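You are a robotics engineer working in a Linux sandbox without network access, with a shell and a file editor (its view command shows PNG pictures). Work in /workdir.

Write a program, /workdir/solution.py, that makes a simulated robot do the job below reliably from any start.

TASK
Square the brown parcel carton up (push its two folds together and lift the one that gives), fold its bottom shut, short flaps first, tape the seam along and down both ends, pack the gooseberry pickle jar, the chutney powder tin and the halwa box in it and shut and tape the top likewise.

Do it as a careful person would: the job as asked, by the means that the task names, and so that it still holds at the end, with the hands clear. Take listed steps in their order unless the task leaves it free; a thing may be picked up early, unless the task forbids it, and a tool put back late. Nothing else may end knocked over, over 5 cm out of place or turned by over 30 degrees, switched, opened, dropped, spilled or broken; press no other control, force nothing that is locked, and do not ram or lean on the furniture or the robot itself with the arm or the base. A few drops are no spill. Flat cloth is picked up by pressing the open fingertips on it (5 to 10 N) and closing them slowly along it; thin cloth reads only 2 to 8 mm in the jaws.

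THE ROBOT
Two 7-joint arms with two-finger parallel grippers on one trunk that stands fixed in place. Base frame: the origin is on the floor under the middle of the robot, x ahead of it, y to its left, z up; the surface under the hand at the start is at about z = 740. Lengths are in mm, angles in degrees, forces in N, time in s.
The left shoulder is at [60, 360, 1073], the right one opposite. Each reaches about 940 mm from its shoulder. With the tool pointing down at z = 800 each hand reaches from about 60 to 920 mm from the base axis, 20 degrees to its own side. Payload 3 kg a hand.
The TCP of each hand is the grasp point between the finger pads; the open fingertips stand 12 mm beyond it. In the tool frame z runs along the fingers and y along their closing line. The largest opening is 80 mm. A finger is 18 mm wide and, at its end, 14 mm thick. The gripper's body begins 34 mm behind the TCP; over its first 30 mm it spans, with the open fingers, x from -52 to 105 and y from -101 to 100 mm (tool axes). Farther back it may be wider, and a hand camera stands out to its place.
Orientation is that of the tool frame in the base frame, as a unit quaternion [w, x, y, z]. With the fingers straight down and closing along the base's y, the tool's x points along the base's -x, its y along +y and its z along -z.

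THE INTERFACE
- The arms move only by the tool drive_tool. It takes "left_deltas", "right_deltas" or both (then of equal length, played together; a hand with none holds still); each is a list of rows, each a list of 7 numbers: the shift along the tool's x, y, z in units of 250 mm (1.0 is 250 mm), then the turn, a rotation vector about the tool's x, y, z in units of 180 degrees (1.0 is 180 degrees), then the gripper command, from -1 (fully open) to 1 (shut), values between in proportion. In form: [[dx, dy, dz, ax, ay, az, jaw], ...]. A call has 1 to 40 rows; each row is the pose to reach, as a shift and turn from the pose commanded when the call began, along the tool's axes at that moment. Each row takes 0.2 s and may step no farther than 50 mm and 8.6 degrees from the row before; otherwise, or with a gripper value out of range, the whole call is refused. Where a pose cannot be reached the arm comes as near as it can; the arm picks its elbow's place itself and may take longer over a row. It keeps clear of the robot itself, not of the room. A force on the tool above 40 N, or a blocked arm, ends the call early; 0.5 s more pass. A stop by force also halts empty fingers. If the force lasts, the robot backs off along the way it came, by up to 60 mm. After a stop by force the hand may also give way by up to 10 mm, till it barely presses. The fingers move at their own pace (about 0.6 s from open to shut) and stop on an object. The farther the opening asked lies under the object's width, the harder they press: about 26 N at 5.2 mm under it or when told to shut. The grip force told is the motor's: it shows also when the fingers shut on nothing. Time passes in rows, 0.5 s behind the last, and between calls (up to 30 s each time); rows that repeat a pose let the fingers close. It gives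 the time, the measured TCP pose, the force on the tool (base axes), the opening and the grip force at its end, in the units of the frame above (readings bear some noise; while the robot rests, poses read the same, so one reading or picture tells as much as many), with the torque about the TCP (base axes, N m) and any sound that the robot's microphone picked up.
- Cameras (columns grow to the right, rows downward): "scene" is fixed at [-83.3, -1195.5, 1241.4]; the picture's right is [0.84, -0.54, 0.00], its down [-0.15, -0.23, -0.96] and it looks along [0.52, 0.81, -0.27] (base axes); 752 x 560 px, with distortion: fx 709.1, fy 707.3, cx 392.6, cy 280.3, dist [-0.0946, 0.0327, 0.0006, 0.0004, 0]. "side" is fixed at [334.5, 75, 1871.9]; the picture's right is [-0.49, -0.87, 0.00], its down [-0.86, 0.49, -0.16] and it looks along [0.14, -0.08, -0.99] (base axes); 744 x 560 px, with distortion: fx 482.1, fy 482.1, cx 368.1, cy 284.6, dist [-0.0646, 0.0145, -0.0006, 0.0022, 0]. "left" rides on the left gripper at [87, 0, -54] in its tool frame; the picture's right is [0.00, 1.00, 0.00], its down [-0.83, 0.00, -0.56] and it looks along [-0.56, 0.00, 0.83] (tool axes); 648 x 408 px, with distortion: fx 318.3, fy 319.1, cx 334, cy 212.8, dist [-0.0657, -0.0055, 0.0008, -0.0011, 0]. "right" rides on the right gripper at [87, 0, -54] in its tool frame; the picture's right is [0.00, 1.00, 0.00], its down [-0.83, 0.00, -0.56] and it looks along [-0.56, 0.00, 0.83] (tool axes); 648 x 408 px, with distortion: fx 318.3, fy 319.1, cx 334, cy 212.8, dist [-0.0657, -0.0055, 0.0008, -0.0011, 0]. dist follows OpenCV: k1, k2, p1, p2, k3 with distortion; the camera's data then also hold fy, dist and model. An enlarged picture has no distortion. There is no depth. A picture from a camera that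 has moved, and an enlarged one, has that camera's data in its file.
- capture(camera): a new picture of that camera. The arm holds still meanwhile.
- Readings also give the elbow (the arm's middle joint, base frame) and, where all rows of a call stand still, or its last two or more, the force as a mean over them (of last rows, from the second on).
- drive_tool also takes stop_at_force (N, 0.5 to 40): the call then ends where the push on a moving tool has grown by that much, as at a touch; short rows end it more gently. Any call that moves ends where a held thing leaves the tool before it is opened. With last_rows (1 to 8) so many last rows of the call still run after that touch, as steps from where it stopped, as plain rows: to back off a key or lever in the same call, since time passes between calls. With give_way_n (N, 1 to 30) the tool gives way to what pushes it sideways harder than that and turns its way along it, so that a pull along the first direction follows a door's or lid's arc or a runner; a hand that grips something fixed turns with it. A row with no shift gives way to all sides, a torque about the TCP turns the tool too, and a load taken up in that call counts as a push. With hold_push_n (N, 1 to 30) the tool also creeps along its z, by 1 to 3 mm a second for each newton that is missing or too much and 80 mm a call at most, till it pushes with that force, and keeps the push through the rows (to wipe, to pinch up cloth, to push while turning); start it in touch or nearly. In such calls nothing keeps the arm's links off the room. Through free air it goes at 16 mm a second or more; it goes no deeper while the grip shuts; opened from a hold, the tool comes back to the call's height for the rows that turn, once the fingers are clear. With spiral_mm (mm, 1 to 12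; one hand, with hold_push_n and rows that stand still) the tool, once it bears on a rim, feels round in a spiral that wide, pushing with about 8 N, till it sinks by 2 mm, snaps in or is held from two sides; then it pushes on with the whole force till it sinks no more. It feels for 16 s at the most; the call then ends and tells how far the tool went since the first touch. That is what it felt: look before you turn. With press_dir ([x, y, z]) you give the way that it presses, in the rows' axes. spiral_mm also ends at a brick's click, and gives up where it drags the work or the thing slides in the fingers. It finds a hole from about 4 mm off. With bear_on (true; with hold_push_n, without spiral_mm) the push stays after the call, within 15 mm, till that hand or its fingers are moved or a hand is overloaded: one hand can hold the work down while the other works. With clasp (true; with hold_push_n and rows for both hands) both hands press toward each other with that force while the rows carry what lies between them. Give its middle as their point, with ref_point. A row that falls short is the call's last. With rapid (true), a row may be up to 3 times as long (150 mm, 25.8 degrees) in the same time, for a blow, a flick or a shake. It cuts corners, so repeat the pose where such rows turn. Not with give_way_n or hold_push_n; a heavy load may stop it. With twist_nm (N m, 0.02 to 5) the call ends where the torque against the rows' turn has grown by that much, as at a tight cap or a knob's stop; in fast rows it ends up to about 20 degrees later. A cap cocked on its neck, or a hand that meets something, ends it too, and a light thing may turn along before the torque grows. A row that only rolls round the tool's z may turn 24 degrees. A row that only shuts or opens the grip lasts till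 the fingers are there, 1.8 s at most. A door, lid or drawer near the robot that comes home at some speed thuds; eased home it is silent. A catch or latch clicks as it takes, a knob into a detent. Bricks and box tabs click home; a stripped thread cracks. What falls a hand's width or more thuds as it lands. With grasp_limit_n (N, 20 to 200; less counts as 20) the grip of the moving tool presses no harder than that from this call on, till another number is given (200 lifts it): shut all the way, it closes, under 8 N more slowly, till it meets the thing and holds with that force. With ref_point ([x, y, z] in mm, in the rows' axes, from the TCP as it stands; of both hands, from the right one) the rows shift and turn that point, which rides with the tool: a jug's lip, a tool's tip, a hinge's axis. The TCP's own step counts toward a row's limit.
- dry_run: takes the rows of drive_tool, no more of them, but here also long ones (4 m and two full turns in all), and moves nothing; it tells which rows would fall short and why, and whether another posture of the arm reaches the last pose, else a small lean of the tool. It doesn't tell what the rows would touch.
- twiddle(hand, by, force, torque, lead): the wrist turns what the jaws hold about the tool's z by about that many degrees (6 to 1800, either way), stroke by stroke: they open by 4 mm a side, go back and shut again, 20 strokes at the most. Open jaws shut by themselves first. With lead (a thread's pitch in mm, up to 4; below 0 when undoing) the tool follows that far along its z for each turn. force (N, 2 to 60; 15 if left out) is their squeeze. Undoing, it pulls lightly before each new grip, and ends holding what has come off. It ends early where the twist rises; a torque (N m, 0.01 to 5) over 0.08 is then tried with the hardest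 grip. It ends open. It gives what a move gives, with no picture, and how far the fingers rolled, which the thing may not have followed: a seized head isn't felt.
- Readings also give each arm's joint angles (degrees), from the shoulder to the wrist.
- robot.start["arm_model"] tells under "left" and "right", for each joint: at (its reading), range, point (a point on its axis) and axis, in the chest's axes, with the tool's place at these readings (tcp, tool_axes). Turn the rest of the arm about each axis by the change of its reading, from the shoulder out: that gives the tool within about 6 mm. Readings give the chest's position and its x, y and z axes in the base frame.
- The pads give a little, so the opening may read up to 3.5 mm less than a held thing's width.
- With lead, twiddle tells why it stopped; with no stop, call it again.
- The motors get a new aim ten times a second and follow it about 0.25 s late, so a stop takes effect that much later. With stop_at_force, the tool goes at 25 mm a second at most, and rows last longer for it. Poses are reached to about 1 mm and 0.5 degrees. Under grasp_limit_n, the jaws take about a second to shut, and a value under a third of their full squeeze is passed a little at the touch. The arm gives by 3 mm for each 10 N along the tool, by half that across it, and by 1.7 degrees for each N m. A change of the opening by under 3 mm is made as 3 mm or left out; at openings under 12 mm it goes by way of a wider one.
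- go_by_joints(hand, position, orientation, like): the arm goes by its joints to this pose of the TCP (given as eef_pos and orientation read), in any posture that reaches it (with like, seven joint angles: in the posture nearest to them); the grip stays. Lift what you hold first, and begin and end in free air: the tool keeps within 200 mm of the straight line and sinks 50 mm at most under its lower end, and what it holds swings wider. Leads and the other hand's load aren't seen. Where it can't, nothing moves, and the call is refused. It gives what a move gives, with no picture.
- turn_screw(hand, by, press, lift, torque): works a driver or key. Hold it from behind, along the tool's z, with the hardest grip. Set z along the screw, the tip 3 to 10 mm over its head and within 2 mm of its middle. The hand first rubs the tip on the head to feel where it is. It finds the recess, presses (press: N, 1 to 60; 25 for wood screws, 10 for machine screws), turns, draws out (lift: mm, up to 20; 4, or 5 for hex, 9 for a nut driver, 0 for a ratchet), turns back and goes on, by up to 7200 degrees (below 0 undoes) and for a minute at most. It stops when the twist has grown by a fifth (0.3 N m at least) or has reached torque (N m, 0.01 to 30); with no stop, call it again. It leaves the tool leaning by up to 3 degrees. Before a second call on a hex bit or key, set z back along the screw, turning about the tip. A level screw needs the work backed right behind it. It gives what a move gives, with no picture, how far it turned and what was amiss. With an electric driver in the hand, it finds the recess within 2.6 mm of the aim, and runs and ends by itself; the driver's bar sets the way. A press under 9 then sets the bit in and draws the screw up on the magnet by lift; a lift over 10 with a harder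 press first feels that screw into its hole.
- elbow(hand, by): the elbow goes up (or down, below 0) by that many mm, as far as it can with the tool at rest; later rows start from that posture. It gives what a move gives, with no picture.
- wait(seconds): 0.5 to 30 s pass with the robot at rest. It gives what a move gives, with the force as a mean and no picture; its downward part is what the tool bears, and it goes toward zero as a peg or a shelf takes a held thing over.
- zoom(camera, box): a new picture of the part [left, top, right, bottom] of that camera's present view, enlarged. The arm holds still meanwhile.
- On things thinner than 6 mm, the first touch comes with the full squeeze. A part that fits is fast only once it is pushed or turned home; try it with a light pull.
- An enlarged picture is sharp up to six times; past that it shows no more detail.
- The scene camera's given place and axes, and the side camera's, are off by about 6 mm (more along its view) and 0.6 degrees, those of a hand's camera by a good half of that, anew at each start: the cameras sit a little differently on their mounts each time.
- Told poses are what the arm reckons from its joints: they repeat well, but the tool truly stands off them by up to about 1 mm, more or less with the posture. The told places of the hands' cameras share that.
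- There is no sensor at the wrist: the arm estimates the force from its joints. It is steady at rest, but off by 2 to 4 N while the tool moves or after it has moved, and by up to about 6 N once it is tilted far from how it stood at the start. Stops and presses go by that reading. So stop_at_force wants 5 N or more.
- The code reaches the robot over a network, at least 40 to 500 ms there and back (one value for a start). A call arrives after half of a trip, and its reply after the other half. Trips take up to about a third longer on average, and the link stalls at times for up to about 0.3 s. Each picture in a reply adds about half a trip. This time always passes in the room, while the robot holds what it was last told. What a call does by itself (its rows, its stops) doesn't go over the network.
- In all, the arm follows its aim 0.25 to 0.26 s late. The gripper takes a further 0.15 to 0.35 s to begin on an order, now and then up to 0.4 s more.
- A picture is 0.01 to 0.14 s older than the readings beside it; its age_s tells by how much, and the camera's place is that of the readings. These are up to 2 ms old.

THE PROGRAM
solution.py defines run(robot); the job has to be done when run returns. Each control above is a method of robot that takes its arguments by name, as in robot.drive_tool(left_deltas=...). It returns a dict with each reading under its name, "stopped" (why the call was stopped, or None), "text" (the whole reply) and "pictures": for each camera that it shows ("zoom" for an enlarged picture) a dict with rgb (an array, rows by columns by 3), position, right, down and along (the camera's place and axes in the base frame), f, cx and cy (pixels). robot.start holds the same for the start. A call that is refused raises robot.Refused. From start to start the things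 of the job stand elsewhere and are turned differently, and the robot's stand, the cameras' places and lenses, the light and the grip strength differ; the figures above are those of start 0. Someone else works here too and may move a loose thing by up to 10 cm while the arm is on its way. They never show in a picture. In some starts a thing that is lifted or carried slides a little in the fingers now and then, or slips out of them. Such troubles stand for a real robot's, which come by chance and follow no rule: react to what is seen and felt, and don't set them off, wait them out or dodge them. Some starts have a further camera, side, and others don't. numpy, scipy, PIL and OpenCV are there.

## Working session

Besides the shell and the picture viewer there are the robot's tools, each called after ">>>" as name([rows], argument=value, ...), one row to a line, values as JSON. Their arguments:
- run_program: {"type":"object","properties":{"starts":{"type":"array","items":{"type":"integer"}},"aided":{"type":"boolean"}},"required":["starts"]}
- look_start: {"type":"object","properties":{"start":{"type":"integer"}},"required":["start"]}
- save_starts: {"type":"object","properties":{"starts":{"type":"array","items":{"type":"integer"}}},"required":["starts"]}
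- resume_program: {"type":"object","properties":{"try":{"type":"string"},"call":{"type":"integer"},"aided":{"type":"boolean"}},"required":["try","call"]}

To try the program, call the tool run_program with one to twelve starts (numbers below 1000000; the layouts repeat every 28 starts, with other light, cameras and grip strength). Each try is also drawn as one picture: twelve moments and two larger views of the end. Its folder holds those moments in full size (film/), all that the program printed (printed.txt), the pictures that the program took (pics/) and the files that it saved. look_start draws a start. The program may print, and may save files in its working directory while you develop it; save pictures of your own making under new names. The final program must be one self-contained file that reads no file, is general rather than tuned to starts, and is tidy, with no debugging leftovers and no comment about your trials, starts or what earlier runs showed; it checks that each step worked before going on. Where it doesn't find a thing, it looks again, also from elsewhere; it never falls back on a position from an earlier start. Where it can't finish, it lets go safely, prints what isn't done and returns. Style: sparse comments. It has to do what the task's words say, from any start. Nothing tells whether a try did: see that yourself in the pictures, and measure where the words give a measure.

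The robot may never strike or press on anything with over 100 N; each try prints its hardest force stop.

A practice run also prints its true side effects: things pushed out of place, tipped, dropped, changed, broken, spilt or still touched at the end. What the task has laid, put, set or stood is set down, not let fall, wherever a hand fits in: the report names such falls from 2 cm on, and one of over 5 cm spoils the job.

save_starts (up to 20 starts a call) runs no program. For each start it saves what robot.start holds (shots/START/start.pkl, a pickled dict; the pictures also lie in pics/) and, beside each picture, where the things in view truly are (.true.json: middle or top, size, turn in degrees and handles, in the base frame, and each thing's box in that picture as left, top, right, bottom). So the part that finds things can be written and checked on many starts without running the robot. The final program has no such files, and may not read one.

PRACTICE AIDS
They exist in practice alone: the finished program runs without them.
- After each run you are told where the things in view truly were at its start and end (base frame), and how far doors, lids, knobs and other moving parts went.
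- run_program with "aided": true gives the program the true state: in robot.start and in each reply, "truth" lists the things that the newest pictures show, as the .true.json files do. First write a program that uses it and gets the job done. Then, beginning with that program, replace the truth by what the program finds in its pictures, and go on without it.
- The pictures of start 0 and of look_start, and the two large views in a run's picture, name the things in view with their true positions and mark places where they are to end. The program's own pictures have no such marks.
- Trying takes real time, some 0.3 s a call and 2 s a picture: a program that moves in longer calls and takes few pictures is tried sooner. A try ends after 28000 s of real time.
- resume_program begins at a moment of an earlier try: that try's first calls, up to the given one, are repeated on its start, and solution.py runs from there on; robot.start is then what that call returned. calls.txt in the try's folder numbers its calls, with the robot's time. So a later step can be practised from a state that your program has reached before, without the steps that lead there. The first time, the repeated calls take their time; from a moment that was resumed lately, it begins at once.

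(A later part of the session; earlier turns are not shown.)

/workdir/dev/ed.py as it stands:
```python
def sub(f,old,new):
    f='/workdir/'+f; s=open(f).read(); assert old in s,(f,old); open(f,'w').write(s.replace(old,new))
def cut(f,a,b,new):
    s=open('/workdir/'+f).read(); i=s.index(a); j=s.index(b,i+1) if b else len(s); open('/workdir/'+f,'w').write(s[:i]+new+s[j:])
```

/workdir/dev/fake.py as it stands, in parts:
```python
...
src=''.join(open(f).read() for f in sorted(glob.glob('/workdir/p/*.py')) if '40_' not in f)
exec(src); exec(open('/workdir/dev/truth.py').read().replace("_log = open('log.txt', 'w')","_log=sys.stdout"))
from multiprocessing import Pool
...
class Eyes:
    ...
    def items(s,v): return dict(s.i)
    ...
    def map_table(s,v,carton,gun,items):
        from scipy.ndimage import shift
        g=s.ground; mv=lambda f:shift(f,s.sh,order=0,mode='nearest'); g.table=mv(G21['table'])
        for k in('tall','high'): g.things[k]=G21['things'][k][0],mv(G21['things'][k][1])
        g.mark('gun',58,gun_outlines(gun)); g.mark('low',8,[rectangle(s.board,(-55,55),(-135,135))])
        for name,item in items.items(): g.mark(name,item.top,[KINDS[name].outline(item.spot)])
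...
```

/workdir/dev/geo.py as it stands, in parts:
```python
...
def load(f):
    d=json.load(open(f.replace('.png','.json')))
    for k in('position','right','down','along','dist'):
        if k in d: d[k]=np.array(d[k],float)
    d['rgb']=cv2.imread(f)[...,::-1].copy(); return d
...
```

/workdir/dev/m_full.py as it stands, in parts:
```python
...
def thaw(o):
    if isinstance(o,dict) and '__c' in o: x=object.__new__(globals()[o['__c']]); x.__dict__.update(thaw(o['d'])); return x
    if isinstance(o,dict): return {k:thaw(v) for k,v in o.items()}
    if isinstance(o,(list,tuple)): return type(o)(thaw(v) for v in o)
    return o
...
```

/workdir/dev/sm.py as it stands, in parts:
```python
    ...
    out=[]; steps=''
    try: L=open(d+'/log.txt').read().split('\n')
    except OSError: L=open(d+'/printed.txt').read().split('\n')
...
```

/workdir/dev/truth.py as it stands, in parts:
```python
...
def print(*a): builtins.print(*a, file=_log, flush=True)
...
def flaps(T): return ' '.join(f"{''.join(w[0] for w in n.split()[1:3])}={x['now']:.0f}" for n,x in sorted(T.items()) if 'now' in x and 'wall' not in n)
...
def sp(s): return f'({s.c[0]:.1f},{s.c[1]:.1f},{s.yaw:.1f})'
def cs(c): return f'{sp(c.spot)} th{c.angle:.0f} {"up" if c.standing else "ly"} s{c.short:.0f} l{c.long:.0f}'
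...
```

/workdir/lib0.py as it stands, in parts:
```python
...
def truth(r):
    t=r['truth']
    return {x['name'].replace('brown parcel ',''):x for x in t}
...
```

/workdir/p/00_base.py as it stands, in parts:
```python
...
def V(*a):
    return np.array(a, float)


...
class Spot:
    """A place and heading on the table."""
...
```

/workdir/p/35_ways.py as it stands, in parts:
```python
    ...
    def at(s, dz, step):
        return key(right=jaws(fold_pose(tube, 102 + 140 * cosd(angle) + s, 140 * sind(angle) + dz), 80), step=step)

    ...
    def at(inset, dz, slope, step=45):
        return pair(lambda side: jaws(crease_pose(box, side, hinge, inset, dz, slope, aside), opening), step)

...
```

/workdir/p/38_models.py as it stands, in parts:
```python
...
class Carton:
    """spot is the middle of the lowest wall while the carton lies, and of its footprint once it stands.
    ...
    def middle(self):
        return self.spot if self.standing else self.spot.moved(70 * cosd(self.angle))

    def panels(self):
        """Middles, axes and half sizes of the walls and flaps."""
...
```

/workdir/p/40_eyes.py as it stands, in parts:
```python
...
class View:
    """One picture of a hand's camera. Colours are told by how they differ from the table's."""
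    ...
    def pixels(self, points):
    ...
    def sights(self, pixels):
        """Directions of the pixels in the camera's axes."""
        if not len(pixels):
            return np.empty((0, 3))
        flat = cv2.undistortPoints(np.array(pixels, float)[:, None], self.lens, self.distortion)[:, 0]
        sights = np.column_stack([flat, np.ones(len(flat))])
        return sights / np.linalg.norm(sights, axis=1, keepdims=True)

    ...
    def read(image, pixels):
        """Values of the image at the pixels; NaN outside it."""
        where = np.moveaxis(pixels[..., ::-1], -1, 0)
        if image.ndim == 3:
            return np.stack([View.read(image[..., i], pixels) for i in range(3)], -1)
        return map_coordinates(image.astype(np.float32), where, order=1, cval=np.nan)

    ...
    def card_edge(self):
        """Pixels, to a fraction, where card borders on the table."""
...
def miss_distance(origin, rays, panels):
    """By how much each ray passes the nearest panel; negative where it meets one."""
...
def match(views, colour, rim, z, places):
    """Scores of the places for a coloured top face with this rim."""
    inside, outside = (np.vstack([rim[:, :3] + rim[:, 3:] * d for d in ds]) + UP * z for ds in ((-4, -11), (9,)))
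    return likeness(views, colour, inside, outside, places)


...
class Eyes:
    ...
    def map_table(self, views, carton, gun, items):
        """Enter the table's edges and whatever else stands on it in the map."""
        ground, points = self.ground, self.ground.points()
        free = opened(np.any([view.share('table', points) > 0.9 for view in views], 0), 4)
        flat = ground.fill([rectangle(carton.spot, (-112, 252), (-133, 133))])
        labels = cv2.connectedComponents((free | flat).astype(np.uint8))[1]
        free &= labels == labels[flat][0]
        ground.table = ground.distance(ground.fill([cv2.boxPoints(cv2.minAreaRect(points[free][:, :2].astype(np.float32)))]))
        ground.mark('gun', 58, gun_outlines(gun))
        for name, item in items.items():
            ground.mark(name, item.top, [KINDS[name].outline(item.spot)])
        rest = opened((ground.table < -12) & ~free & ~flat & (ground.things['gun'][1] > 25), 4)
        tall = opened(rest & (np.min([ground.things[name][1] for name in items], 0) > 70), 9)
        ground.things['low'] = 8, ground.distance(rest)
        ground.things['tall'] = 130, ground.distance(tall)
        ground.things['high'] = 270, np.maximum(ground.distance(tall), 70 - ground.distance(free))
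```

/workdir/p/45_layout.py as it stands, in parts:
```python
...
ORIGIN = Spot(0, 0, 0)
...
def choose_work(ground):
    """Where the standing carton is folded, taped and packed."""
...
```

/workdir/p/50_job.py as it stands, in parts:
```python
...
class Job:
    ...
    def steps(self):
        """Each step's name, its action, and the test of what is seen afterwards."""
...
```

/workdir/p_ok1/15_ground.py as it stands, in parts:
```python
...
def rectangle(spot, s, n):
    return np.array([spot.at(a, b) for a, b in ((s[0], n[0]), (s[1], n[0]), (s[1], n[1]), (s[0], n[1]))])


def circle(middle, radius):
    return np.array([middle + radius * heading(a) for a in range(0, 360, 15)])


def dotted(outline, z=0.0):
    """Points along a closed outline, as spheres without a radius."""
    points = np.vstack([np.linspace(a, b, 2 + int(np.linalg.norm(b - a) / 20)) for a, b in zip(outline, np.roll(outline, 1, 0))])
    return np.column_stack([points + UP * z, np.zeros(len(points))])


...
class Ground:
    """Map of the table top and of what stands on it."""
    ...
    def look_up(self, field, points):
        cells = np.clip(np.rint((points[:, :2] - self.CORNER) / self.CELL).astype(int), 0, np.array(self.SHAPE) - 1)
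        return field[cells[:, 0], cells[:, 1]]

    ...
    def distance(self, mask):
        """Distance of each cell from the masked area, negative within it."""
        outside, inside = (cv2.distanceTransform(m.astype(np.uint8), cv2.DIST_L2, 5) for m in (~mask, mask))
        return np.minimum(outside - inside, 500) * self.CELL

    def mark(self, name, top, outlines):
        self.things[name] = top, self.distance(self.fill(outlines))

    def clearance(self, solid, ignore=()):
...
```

```bash
cd /workdir; export OMP_NUM_THREADS=1; python3 dev/s14.py "[(460,-110,238),(460,-125,238),(470,-130,237),(480,-140,235),(460,-140,238),(490,-150,234),(500,-150,232),(520,-150,230)]" 1 12; cat > dev/s15.py <<'E'
exec(open('/workdir/dev/fake.py').read().split("if __name__")[0])
# true board clearance of the chosen work spots, from the runs
exec(open('/workdir/dev/m_full.py').read().split('QLOG')[0])
for d in sorted(glob.glob(f'/workdir/runs/{sys.argv[1]}_*')):
    st=thaw(pickle.load(open(d+'/state1.pkl','rb'))['job']); g=st['ground']; sh=pickle.load(open(d+'/shots2.pkl','rb'))
    b=next(s['truth']['food board'] for s in sh if 'food board' in s['truth']); w=st['work']
    B=Spot(*b['centre'][:2],b['yaw']); hs,hn=b['size'][0]/2,b['size'][1]/2
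    t=Ground(); t.mark('b',8,[rectangle(B,(-hs,hs),(-hn,hn))]); foot=dotted(rectangle(w,(-104,104),(-74,74)))-V(0,0,100,0)
    builtins.print(d[-8:],sp(w),'board',sp(B),b['size'],'true',round(t.clearance(foot)),'map',round(g.clearance(foot,[k for k in g.things if k!='low'])),'miss',round(g.look_up(g.things['low'][1],dotted(rectangle(B,(-hs,hs),(-hn,hn)))).max()))
E
python3 dev/s15.py 097
```

```text
1 edge 250 board (597.0,96.0,-1.0) {'hal': '(598.0,186.0,-1.0)', 'goo': '(596.0,6.0,-1.0)', 'chu': '(597.0,96.0,-1.0)'}
    (460, -110, 238) sup 108 stand -8 low | turn -5 goos | fold 21 tall | tapeT 5 high
    (460, -125, 238) sup 108 stand -8 low | turn -5 goos | fold 22 tall | tapeT 7 high
    (470, -130, 237) sup 116 stand -8 low | turn -5 goos | fold 20 tall | tapeT 6 high
    (480, -140, 235) sup 124 stand -8 low | turn -18 tall | fold 22 tall | tapeT 9 high
    (460, -140, 238) sup 108 stand 4 low | turn -5 goos | fold 24 tall | tapeT 15 high
    (490, -150, 234) sup 132 stand -8 low | spread 22 tall | turn -34 tall | crease 13 tall | fold 22 tall | tapeT 10 high
    (500, -150, 232) sup 140 stand -8 low | spread 14 tall | turn -46 tall | crease 0 tall | fold 21 tall | tapeT 11 high
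    (520, -150, 230) sup 160 stand -8 low | spread 6 tall | turn -65 tall | crease -17 tall | fold 19 tall | tapeT -2 high
12 edge 305 board (563.0,46.7,38.0) {'hal': '(508.0,118.0,38.0)', 'goo': '(618.0,-25.0,38.0)', 'chu': '(563.0,47.0,38.0)'}
    (460, -110, 238) sup 52 stand -8 low | turn -17 goos
    (460, -125, 238) sup 52 stand -8 low | turn -17 goos
    (470, -130, 237) sup 60 stand -8 low | turn -12 goos
    (480, -140, 235) sup 68 stand -8 low | turn -5 goos
    (460, -140, 238) sup 52 stand -8 low | turn -12 goos
    (490, -150, 234) sup 76 stand -8 low | turn -5 goos
    (500, -150, 232) sup 84 stand -8 low | turn -9 chut
    (520, -150, 230) sup 104 stand -8 low | turn -30 tall
_start56 (510.0,-120.0,231.2) board (560.0,269.0,-154.0) [110.0, 270.0, 8.0] true 126 map 144 miss 18
_start57 (460.0,-110.0,238.0) board (597.0,96.0,0.0) [110.0, 270.0, 8.0] true -4 map 9 miss 14
_start59 (490.0,-140.0,233.5) board (508.0,151.0,-62.0) [110.0, 270.0, 8.0] true 79 map 86 miss 16
_start60 (530.0,-110.0,229.6) board (540.0,222.0,-36.0) [110.0, 270.0, 8.0] true 73 map 85 miss 17
_start61 (590.0,-110.0,226.0) board (592.0,234.0,-165.0) [110.0, 270.0, 8.0] true 78 map 88 miss 18
_start62 (500.0,-160.0,236.0) board (503.0,121.0,139.0) [110.0, 270.0, 8.0] true 39 map 40 miss 17
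_start63 (520.0,-110.0,234.4) board (650.0,187.0,73.0) [110.0, 270.0, 8.0] true 144 map 157 miss 17
_start68 (480.0,-140.0,235.0) board (563.0,47.0,38.0) [110.0, 270.0, 8.0] true 6 map 17 miss 16
_start69 (570.0,-150.0,227.0) board (598.0,165.0,-59.0) [110.0, 270.0, 8.0] true 99 map 105 miss 16
_start77 (510.0,-110.0,231.2) board (529.0,295.0,59.0) [110.0, 270.0, 8.0] true 189 map 177 miss 17
_start81 (580.0,-120.0,226.5) board (740.0,141.0,106.0) [110.0, 270.0, 8.0] true 52 map 66 miss 14
_start82 (560.0,-160.0,227.5) board (721.0,41.0,-80.0) [110.0, 270.0, 8.0] true 11 map 28 miss 17
```

```bash
cd /workdir; export OMP_NUM_THREADS=1; cat > dev/s16.py <<'E'
exec(open('/workdir/dev/fake.py').read().split("if __name__")[0])
exec(open('/workdir/dev/m_full.py').read().split('QLOG')[0])
exec(open('/workdir/p/40_eyes.py').read()); print=lambda *a:None
ims=[]
for d in sorted(glob.glob(f'/workdir/runs/{sys.argv[1]}_*')):
    S=pickle.load(open(d+'/state1.pkl','rb')); st=thaw(S['job']); sh=[s for s in pickle.load(open(d+'/shots2.pkl','rb')) if s['n']<=S['n']]
    b=next(s['truth']['food board'] for s in sh if 'food board' in s['truth']); B=Spot(*b['centre'][:2],b['yaw']); R=rectangle(B,(-55,55),(-135,135))
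    views=[View(s['hand'],s['pic'],S['mounts'][s['hand']]) for s in sh]; g=Ground(); e=Eyes(None,g); e.map_table(views,st['carton'],st['gun'],st['items'])
    t0=time.time(); w=choose_work(g); foot=dotted(rectangle(w,(-104,104),(-74,74)))-V(0,0,100,0)
    t=Ground(); t.mark('b',8,[R]); m=g.look_up(g.things['low'][1],dotted(R))
    builtins.print(d[-8:],sp(st['work']),sp(w),'true',round(t.clearance(foot)),'miss',m.max().round(),np.median(m).round(),round(time.time()-t0,1))
    im=np.zeros((*g.SHAPE,3),np.uint8); im[g.table<0]=90; im[g.things['low'][1]<0]=200; im[g.things['tall'][1]<0]=(0,0,200); im[g.things['high'][1]<0]=(0,0,120)
    im=cv2.resize(im,None,fx=2,fy=2,interpolation=0)
    for P,c in ((R,(0,255,0)),(rectangle(w,(-104,104),(-74,74)),(0,200,255))): cv2.polylines(im,[np.rint(((P[:,:2]-g.CORNER)/2)[:,::-1]+.5).astype(np.int32)],1,c)
    ims.append(im[80:440,140:740][::-1,::-1])
cv2.imwrite('/workdir/view/a.png',np.vstack([np.hstack(ims[i:i+3]) for i in (0,6)]))
E
python3 dev/s16.py 097
```

```text
Traceback (most recent call last):
  File "/workdir/dev/s16.py", line 7, in <module>
    b=next(s['truth']['food board'] for s in sh if 'food board' in s['truth']); B=Spot(*b['centre'][:2],b['yaw']); R=rectangle(B,(-55,55),(-135,135))
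StopIteration
```

View /workdir/view/a.png

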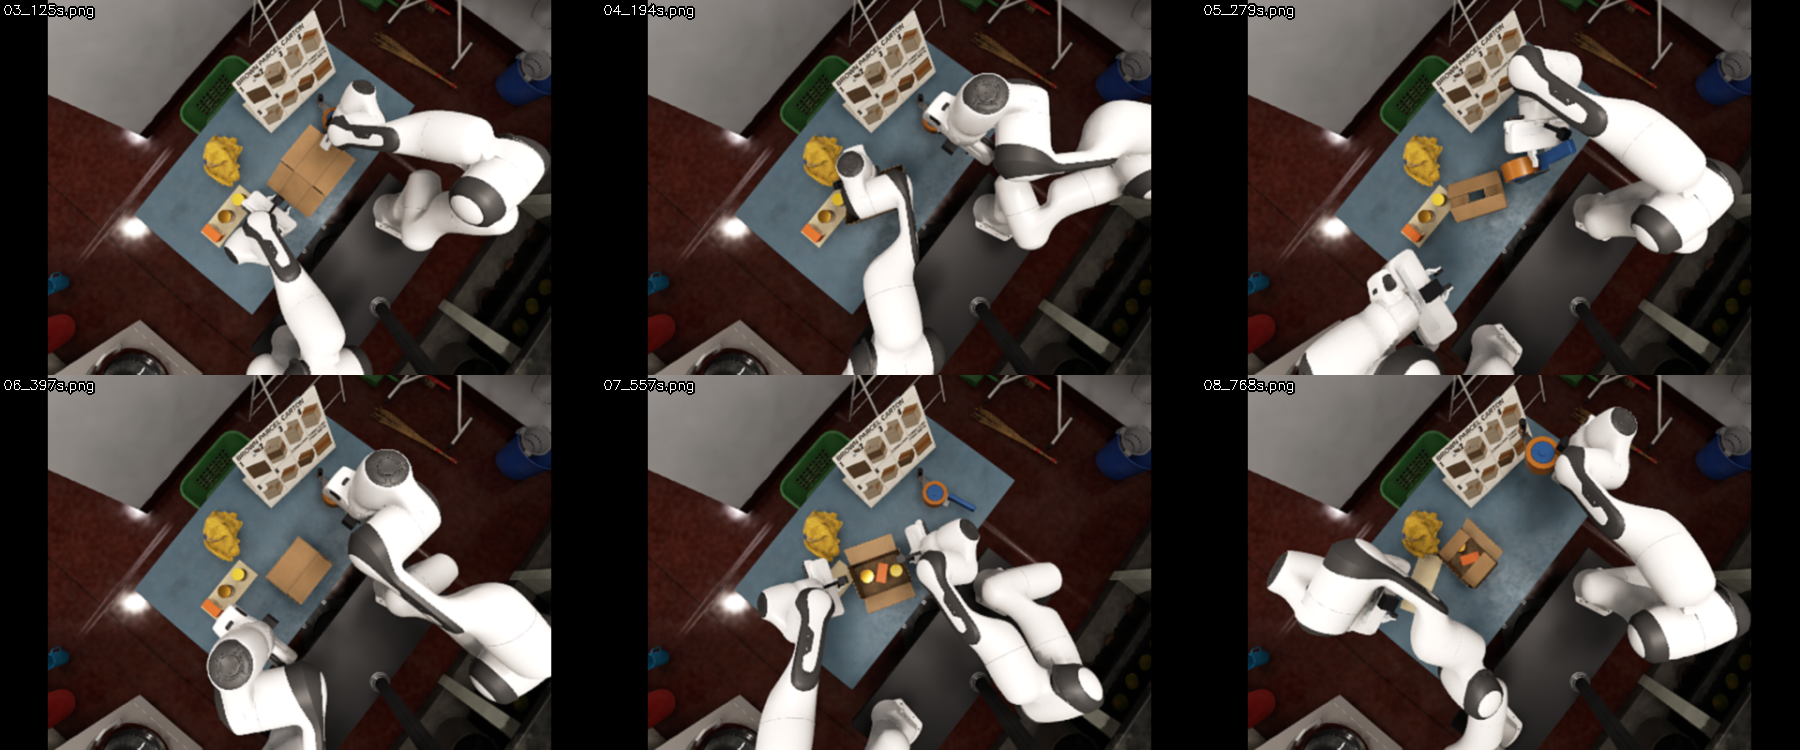

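```bash
cd /workdir; export OMP_NUM_THREADS=1; python3 - <<'E'
s=open('dev/s16.py').read()
s=s.replace("sh=[s for s in pickle.load(open(d+'/shots2.pkl','rb')) if s['n']<=S['n']]","al=pickle.load(open(d+'/shots2.pkl','rb')); sh=[s for s in al if s['n']<=S['n']][:6]").replace("for s in sh if 'food","for s in al if 'food")
open('dev/s16.py','w').write(s)
E
python3 dev/s16.py 097
```

```text
_start56 (510.0,-120.0,231.2) (510.0,-120.0,231.2) true 126 miss 18.0 6.0 0.7
_start57 (460.0,-110.0,238.0) (460.0,-110.0,238.0) true -4 miss 14.0 8.0 0.7
_start59 (490.0,-140.0,233.5) (490.0,-140.0,233.5) true 79 miss 16.0 4.0 0.7
_start60 (530.0,-110.0,229.6) (530.0,-110.0,229.6) true 73 miss 17.0 -4.0 0.7
_start61 (590.0,-110.0,226.0) (590.0,-110.0,226.0) true 78 miss 18.0 8.0 0.7
_start62 (500.0,-160.0,236.0) (500.0,-160.0,236.0) true 39 miss 17.0 -4.0 0.7
_start63 (520.0,-110.0,234.4) (520.0,-110.0,234.4) true 144 miss 17.0 4.0 0.7
_start68 (480.0,-140.0,235.0) (480.0,-140.0,235.0) true 6 miss 16.0 -4.0 0.6
_start69 (570.0,-150.0,227.0) (570.0,-150.0,227.0) true 99 miss 16.0 4.0 0.7
_start77 (510.0,-110.0,231.2) (510.0,-110.0,231.2) true 189 miss 17.0 4.0 0.7
_start81 (580.0,-120.0,226.5) (580.0,-120.0,226.5) true 52 miss 14.0 7.0 0.6
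_start82 (560.0,-160.0,227.5) (560.0,-160.0,227.5) true 11 miss 17.0 4.0 0.6
```

View /workdir/view/a.png

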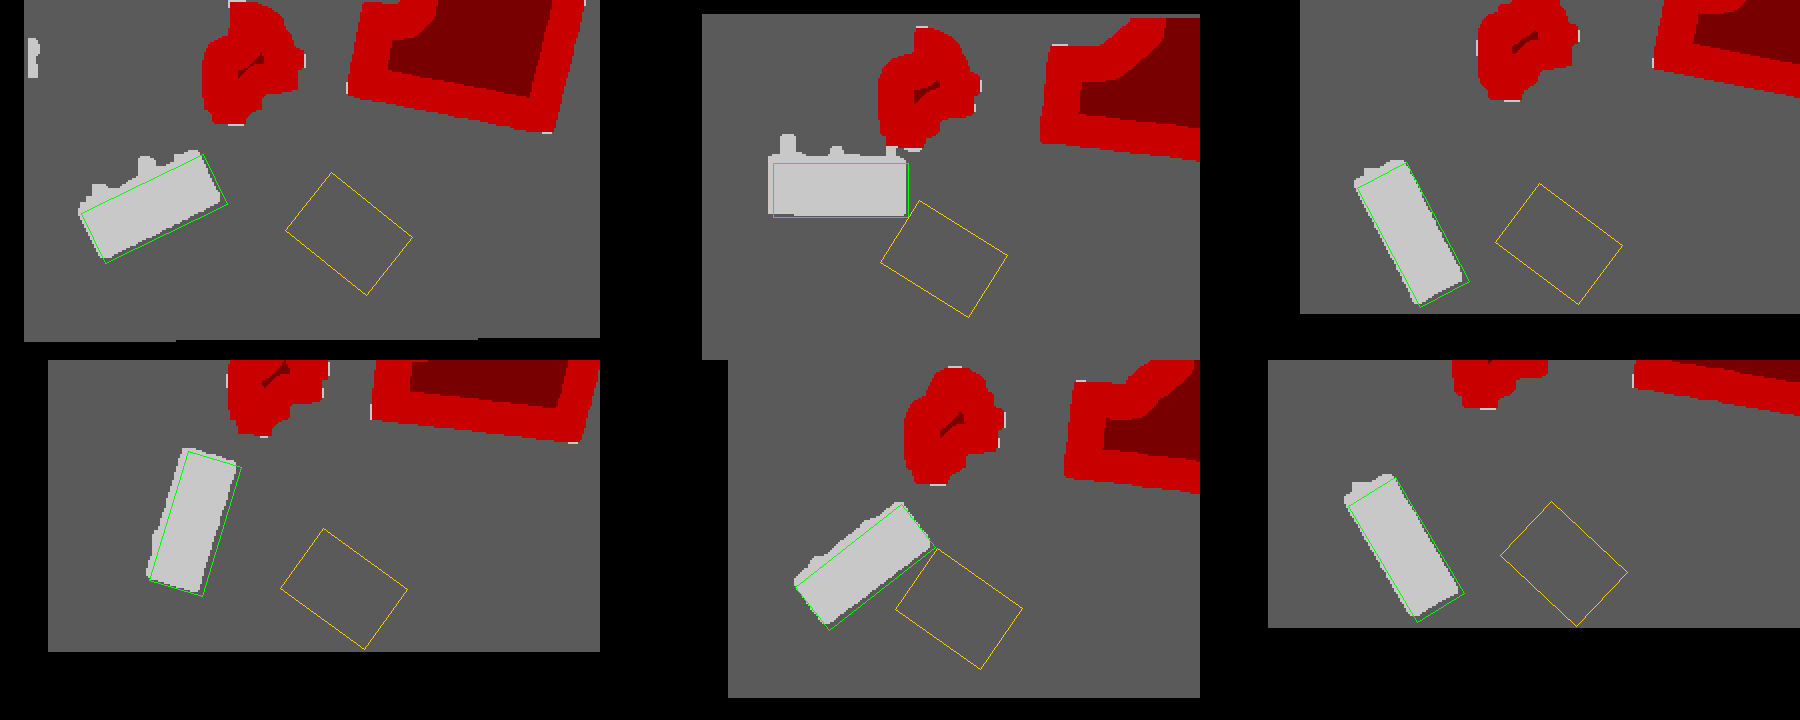

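```bash
cd /workdir; export OMP_NUM_THREADS=1; python3 - <<'E'
exec(open('dev/ed.py').read())
f='p/40_eyes.py'
sub(f,"for view in views], 0), 4)","for view in views], 0), 5)")
sub(f,"[1] > 25), 4)","[1] > 25), 3)")
sub(f,"8, ground.distance(rest)","8, ground.distance(rest) - 5")
E
python3 dev/s16.py 097
```

```text
_start56 (510.0,-120.0,231.2) (510.0,-120.0,231.2) true 126 miss 3.0 -9.0 0.7
_start57 (460.0,-110.0,238.0) (460.0,-130.0,238.0) true 17 miss -1.0 -9.0 0.7
_start59 (490.0,-140.0,233.5) (490.0,-140.0,233.5) true 79 miss -1.0 -9.0 0.7
_start60 (530.0,-110.0,229.6) (530.0,-110.0,229.6) true 73 miss -1.0 -9.0 0.7
_start61 (590.0,-110.0,226.0) (580.0,-100.0,226.5) true 64 miss 3.0 -9.0 0.7
_start62 (500.0,-160.0,236.0) (500.0,-160.0,236.0) true 39 miss 3.0 -9.0 0.7
_start63 (520.0,-110.0,234.4) (520.0,-110.0,234.4) true 144 miss 1.0 -9.0 0.7
_start68 (480.0,-140.0,235.0) (470.0,-170.0,236.5) true 35 miss 3.0 -9.0 0.7
_start69 (570.0,-150.0,227.0) (570.0,-150.0,227.0) true 99 miss 3.0 -9.0 0.7
_start77 (510.0,-110.0,231.2) (510.0,-110.0,231.2) true 189 miss 3.0 -9.0 0.7
_start81 (580.0,-120.0,226.5) (580.0,-120.0,226.5) true 52 miss 1.0 -9.0 0.7
_start82 (560.0,-160.0,227.5) (550.0,-170.0,228.0) true 26 miss 1.0 -9.0 0.7
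```

```bash
cd /workdir; cat dev/truth.py; ls dev; cat dev/build.py; cat dev/ed.py
```

```text
# ---- dev: truth-backed eyes
import pickle, builtins, os, sys, time, traceback
np.set_printoptions(precision=1, suppress=True, linewidth=200)
_log = open('log.txt', 'w')
def print(*a): builtins.print(*a, file=_log, flush=True)
def tdict(t): return {x['name'].replace('brown parcel ', ''): x for x in t}
def cfit(T, th=None):
    w=[x['now'] if 'back' not in n else 180-x['now'] for n,x in T.items() if 'wall' in n]
    th=w[0] if w else (th or 90); d=140*V(cosd(th),0,sind(th)); n=V(-sind(th),0,cosd(th)); A,B=V(-100,0,0),V(100,0,0)
    M={'left wall':A+d,'right wall':B,'back wall':B+d}; P,Q=[],[]
    for e,g in(('bottom',-1),('top',1)):
        M.update({f'front {e} flap':V(0,51*g,-1.3),f'back {e} flap':d+V(0,51*g,1.9),f'left {e} flap':A+d/2+1.7*n+V(0,47*g,0),f'right {e} flap':B+d/2-1.7*n+V(0,47*g,0)})
    for k,v in M.items():
        if 'carton '+k in T:
            x=T['carton '+k]; P.append(v); Q.append(x['pivot'])
            if 'wall' in k: P.append(v+V(0,-100,0)); Q.append(V(*x['pivot'])+100*V(*x['axis']))
    if 'carton' in T: P.append(V(0,0,-1.3)); Q.append(T['carton']['centre'])
    P,Q=np.array(P,float),np.array(Q,float)
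    R=Rotation.align_vectors(Q-Q.mean(0),P-P.mean(0))[0].as_matrix()
    return Q.mean(0)-R@P.mean(0),R,th
def flaps(T): return ' '.join(f"{''.join(w[0] for w in n.split()[1:3])}={x['now']:.0f}" for n,x in sorted(T.items()) if 'now' in x and 'wall' not in n)
def true_carton(T, guess):
    o,R,th=cfit(T,guess.angle); yaw=azimuth(R[:,0])%360; standing=abs(R[2,1])>.7
    mid=o+R@V(70*cosd(th),0,70*sind(th))
    c=mid if standing or R[2,2]<0 else o
    end='top' if guess.shut else 'bottom'
    f=lambda names,d:float(np.mean([T[f'carton {n} {end} flap']['now'] for n in names if f'carton {n} {end} flap' in T] or [d]))
    return dataclasses.replace(guess,spot=Spot(c[0],c[1],yaw),angle=th,standing=standing,short=f(('left','right'),guess.short),long=f(('front','back'),guess.long))
def sp(s): return f'({s.c[0]:.1f},{s.c[1]:.1f},{s.yaw:.1f})'
def cs(c): return f'{sp(c.spot)} th{c.angle:.0f} {"up" if c.standing else "ly"} s{c.short:.0f} l{c.long:.0f}'
def true_ground(ground,T,edge):
    P=ground.points(); ground.table=ground.distance((P[...,0]>edge)&(P[...,1]>-770)&(P[...,1]<520))
    g=T['blue tape gun']; gun=Spot(*g['centre'][:2],g['yaw']); ground.mark('gun',58,gun_outlines(gun))
    b=T['food board']; ground.mark('board',8,[rectangle(Spot(*b['centre'][:2],b['yaw']),(-55,55),(-135,135))])
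    far=P[...,0]>edge+np.where(P[...,1]<-200,385,420)
    ground.things['far']=130,ground.distance(far); ground.things['high']=270,ground.distance(far&(P[...,1]<-200))+80
    items={}
    for n in ITEMS:
        x=T[n]; s=Spot(*x['centre'][:2],x['yaw']); items[n]=Item(s,x['foot_top_z'][1]-740,x['size'][1])
        ground.mark(n,items[n].top,[rectangle(s,(-40,40),(-20,20)) if 'box' in n else circle(s.c,27.5)])
    return gun,items
build.py
col.py
d1.py
ed.py
edges.json
fake.py
g1.py
geo.py
guns.json
h1.py
m_full.py
m_jump.py
m_survey.py
mk.sh
pv.py
q.py
s1.py
s10.py
s11.py
s12.py
s13.py
s14.py
s15.py
s16.py
s2.py
s3.py
s4.py
s5.py
s6.py
s7.py
s8.py
s9.py
scan.py
sm.py
t1.py
t2.py
tp.py
truth.py
v1.py
v2.py
v3.py
v4.py
w1.py
x.py
import sys,glob,re
# build.py final | build.py main.py [skip-prefixes...]
files=sorted(glob.glob('/workdir/p/*.py'))
if sys.argv[1]=='final':
    src=''.join(open(f).read() for f in files); src=''.join(l for l in src.splitlines(True) if '#dev' not in l)
else:
    src=''.join(open(f).read() for f in files if not any('/'+k in f for k in sys.argv[2:]))+open('/workdir/dev/truth.py').read()+open(sys.argv[1]).read()
compile(src,'solution.py','exec'); open('/workdir/solution.py','w').write(src); print(len(src.splitlines()),'lines')
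def sub(f,old,new):
    f='/workdir/'+f; s=open(f).read(); assert old in s,(f,old); open(f,'w').write(s.replace(old,new))
def cut(f,a,b,new):
    s=open('/workdir/'+f).read(); i=s.index(a); j=s.index(b,i+1) if b else len(s); open('/workdir/'+f,'w').write(s[:i]+new+s[j:])
```

```bash
cd /workdir; export OMP_NUM_THREADS=1; cat > dev/lk.py <<'E'
import glob,pickle,sys
exec(''.join(open(f).read() for f in sorted(glob.glob('/workdir/p/*.py')))); exec(open('/workdir/dev/truth.py').read().replace("_log = open('log.txt', 'w')","_log=sys.stdout"))
exec(open('/workdir/dev/m_full.py').read().split('QLOG')[0])
def conv(c):
    if not isinstance(c.short,tuple) and isinstance(Carton(ORIGIN).short,tuple): c=dataclasses.replace(c,short=(c.short,)*2,long=(c.long,)*2)
    return c
def looks(d,maxn=10**9):
    sh=pickle.load(open(d+'/shots2.pkl','rb')); steps=[]
    for l in open(d+'/log.txt'):
        m=re.match(r'== (\d+) .*#(\d+)',l)
        if m: steps.append((int(m[2]),int(m[1])))
    for i,s in enumerate(sh):
        if 'fits' in s and s['n']<maxn:
            F=thaw(s['fits']); guess,c,q,nv,mounts=F[0]; step=max(k for n,k in steps if n<s['n'])
            if step==0: continue
            T={}
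            for x in sh[i-nv+1:i+1]: T.update(x['truth'])
            G=[guess]+([F[1][0]] if len(F)>1 else [])
            yield dict(run=d[-2:],n=s['n'],step=step,shots=sh[i-nv+1:i+1],mounts=mounts,guesses=[conv(g) for g in G],old=[(f[1],f[2]) for f in F],T=T)
def views_of(L): return [View(s['hand'],s['pic'],L['mounts'][s['hand']]) for s in L['shots']]
def drawfit(v,c):
    im=v.rgb.astype(np.uint8)[...,::-1].copy(); im=cv2.resize(im,None,fx=2,fy=2,interpolation=cv2.INTER_CUBIC)
    M,A,H=c.panels()
    for m,a,h in zip(M,A,H):
        P=np.array([m+a[0]*h[0]*i+a[1]*h[1]*j for i,j in((-1,-1),(1,-1),(1,1),(-1,1))]); cv2.polylines(im,[np.rint((v.pixels(P)*2+.5)*8).astype(np.int32)],1,(255,255,255),1,cv2.LINE_AA,3)
    px=v.card_edge(); d=miss_distance(v.origin,v.sights(px)@v.axes.T,c.panels())
    for p,e in zip(px,d): cv2.circle(im,tuple(np.rint(p*2+.5).astype(int)),1,(0,255,0) if abs(e)<3 else (0,0,255) if e>0 else (255,0,0),-1)
    x,y=(v.pixels(c.middle().at(0,0,80))*2).astype(int); x=np.clip(x,300,996); y=np.clip(y,270,546)
    return im[y-270:y+270,x-300:x+300]
E
cat > dev/s17.py <<'E'
exec(open('/workdir/dev/lk.py').read())
ims=[]
for r,n in eval(sys.argv[1]):
    L=next(L for L in looks(f'/workdir/runs/097_start{r}') if L['n']==n); c=conv(max(L['old'],key=lambda f:f[1])[0]); print(cs(c),flaps(L['T']))
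    ims.append(np.vstack([drawfit(v,c) for v in views_of(L)[:2]]))
cv2.imwrite('/workdir/view/a.png',np.hstack(ims))
E
python3 dev/s17.py "[(57,182),(68,226),(68,236)]"
```

```text
(459.8,-102.5,237.8) th92 up s-3 l-57 bt=-56 ft=-60 lt=1 rt=0
(425.4,-212.2,233.8) th94 up s55 l-56 bt=-55 ft=-54 lt=-43 rt=54
(421.0,-219.7,235.3) th94 up s90 l19 bt=40 ft=46 lt=-43 rt=88
```

View /workdir/view/a.png

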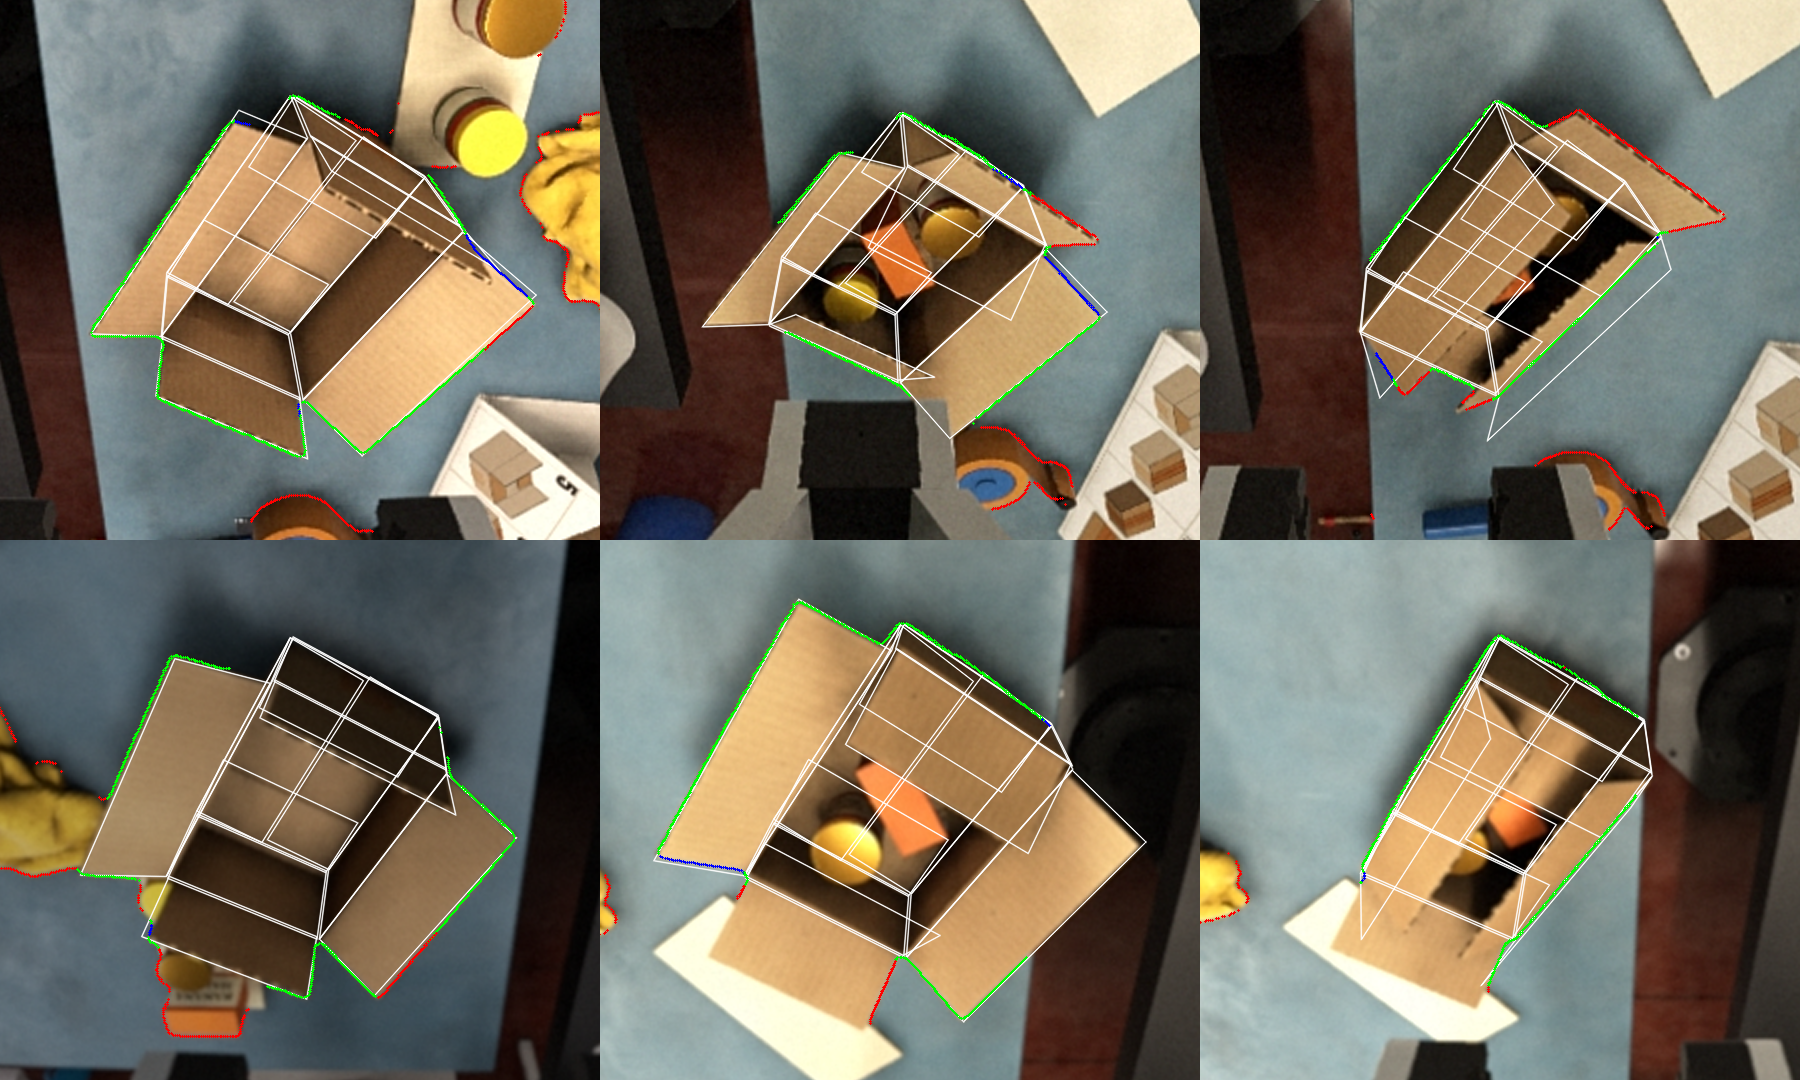

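```bash
cd /workdir; export OMP_NUM_THREADS=1; cat > dev/s18.py <<'E'
exec(open('/workdir/dev/lk.py').read())
L=next(L for L in looks('/workdir/runs/097_start68') if L['n']==226)
for k,x in L['T'].items():
    if 'carton' in k: print(k,{a:b for a,b in x.items() if a not in('name','box','px')})
E
python3 dev/s18.py | cut -c1-260; grep -n "short\b\|\.long\b\|long=\|short=" p/4*.py p/50*.py p/38*.py | grep -v short_of | cut -c1-170
```

```text
carton {'centre': [487.0, -252.0, 792.0], 'size': [200.0, 101.0, 4.0], 'yaw': -126.0, 'tilt': 90, 'foot_top_z': [742.0, 843.0]}
carton inside {'top': [429.0, -210.0, 748.0], 'size': [188.0, 128.0], 'yaw': -126.0}
carton right top flap {'centre': [383.0, -270.0, 860.0], 'handles': [[395.0, -252.0, 876.0]], 'moves': 'turns', 'axis': [-0.83, 0.55, 0.0], 'pivot': [367.0, -295.0, 839.0], 'now': 54.2, 'shut_open': [90.0, 0.0]}
carton front top flap {'centre': [510.0, -269.0, 864.0], 'handles': [[528.0, -282.0, 880.0]], 'moves': 'turns', 'axis': [-0.59, -0.81, 0.0], 'pivot': [487.0, -252.0, 843.0], 'now': -53.9, 'shut_open': [90.0, 0.0]}
carton back top flap {'centre': [344.0, -155.0, 864.0], 'handles': [[326.0, -142.0, 879.0]], 'moves': 'turns', 'axis': [0.59, 0.81, 0.0], 'pivot': [367.0, -173.0, 843.0], 'now': -54.9, 'shut_open': [90.0, 0.0]}
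carton left top flap {'centre': [500.0, -110.0, 865.0], 'handles': [[511.0, -94.0, 885.0]], 'moves': 'turns', 'axis': [0.83, -0.55, 0.0], 'pivot': [487.0, -130.0, 839.0], 'now': -42.7, 'shut_open': [90.0, 0.0]}
carton right wall {'centre': [367.0, -295.0, 792.0], 'moves': 'turns', 'axis': [0.0, 0.0, -1.0], 'pivot': [426.0, -332.0, 792.0], 'now': 87.2, 'shut_open': [90.0, 0.0]}
p/40_eyes.py:181:        """Fit the carton's silhouette; slack is how far angle, short and long may be off. Also returns the share that agrees."""
p/40_eyes.py:188:        first = np.r_[guess.spot.c[:2], guess.spot.yaw, guess.angle, guess.short, guess.long, np.zeros(12 * calibrate)]
p/40_eyes.py:192:            return dataclasses.replace(guess, spot=Spot(*state[:3]), angle=state[3], short=state[4], long=state[5])
p/50_job.py:21:            return [(f'fold the short {end} flaps', self.fold_short, lambda: self.carton.short > 35 and self.carton.angle > 78),
p/50_job.py:22:                    (f'fold the long {end} flaps', self.fold_long, lambda: self.carton.long > 28),
p/50_job.py:32:                ('spread the top flaps', self.spread, lambda: self.carton.long < -35),
p/50_job.py:128:    def fold_short(self):
p/50_job.py:129:        self.expect(angle=87, short=55)
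p/50_job.py:141:        self.expect(long=46)
p/50_job.py:142:        self.do(folding_way(self.carton.spot, self.carton.hinge, self.carton.long < -25))
p/50_job.py:240:        self.expect(long=90, short=90)
p/50_job.py:245:        return self.carton.long > 75 and self.eyes.taped(self.views, self.carton)
p/50_job.py:248:        self.expect(spot=self.turning.moved(0, 35), standing=False, shut=True, short=0, long=0)
p/50_job.py:252:        self.expect(long=-58)
p/38_models.py:9:    angle is that of its corners. short and long tell how far the near (or upper) flaps are folded in;
p/38_models.py:16:    short: float = 0.0
p/38_models.py:36:                (core - 70 * rise, X, UP, 100, 51, self.long), (core + 70 * rise, X, -UP, 100, 51, self.long),
p/38_models.py:37:                (core - 100 * X, rise, aside, 70, 47, self.short), (core + 100 * X, rise, -aside, 70, 47, self.short)):
```

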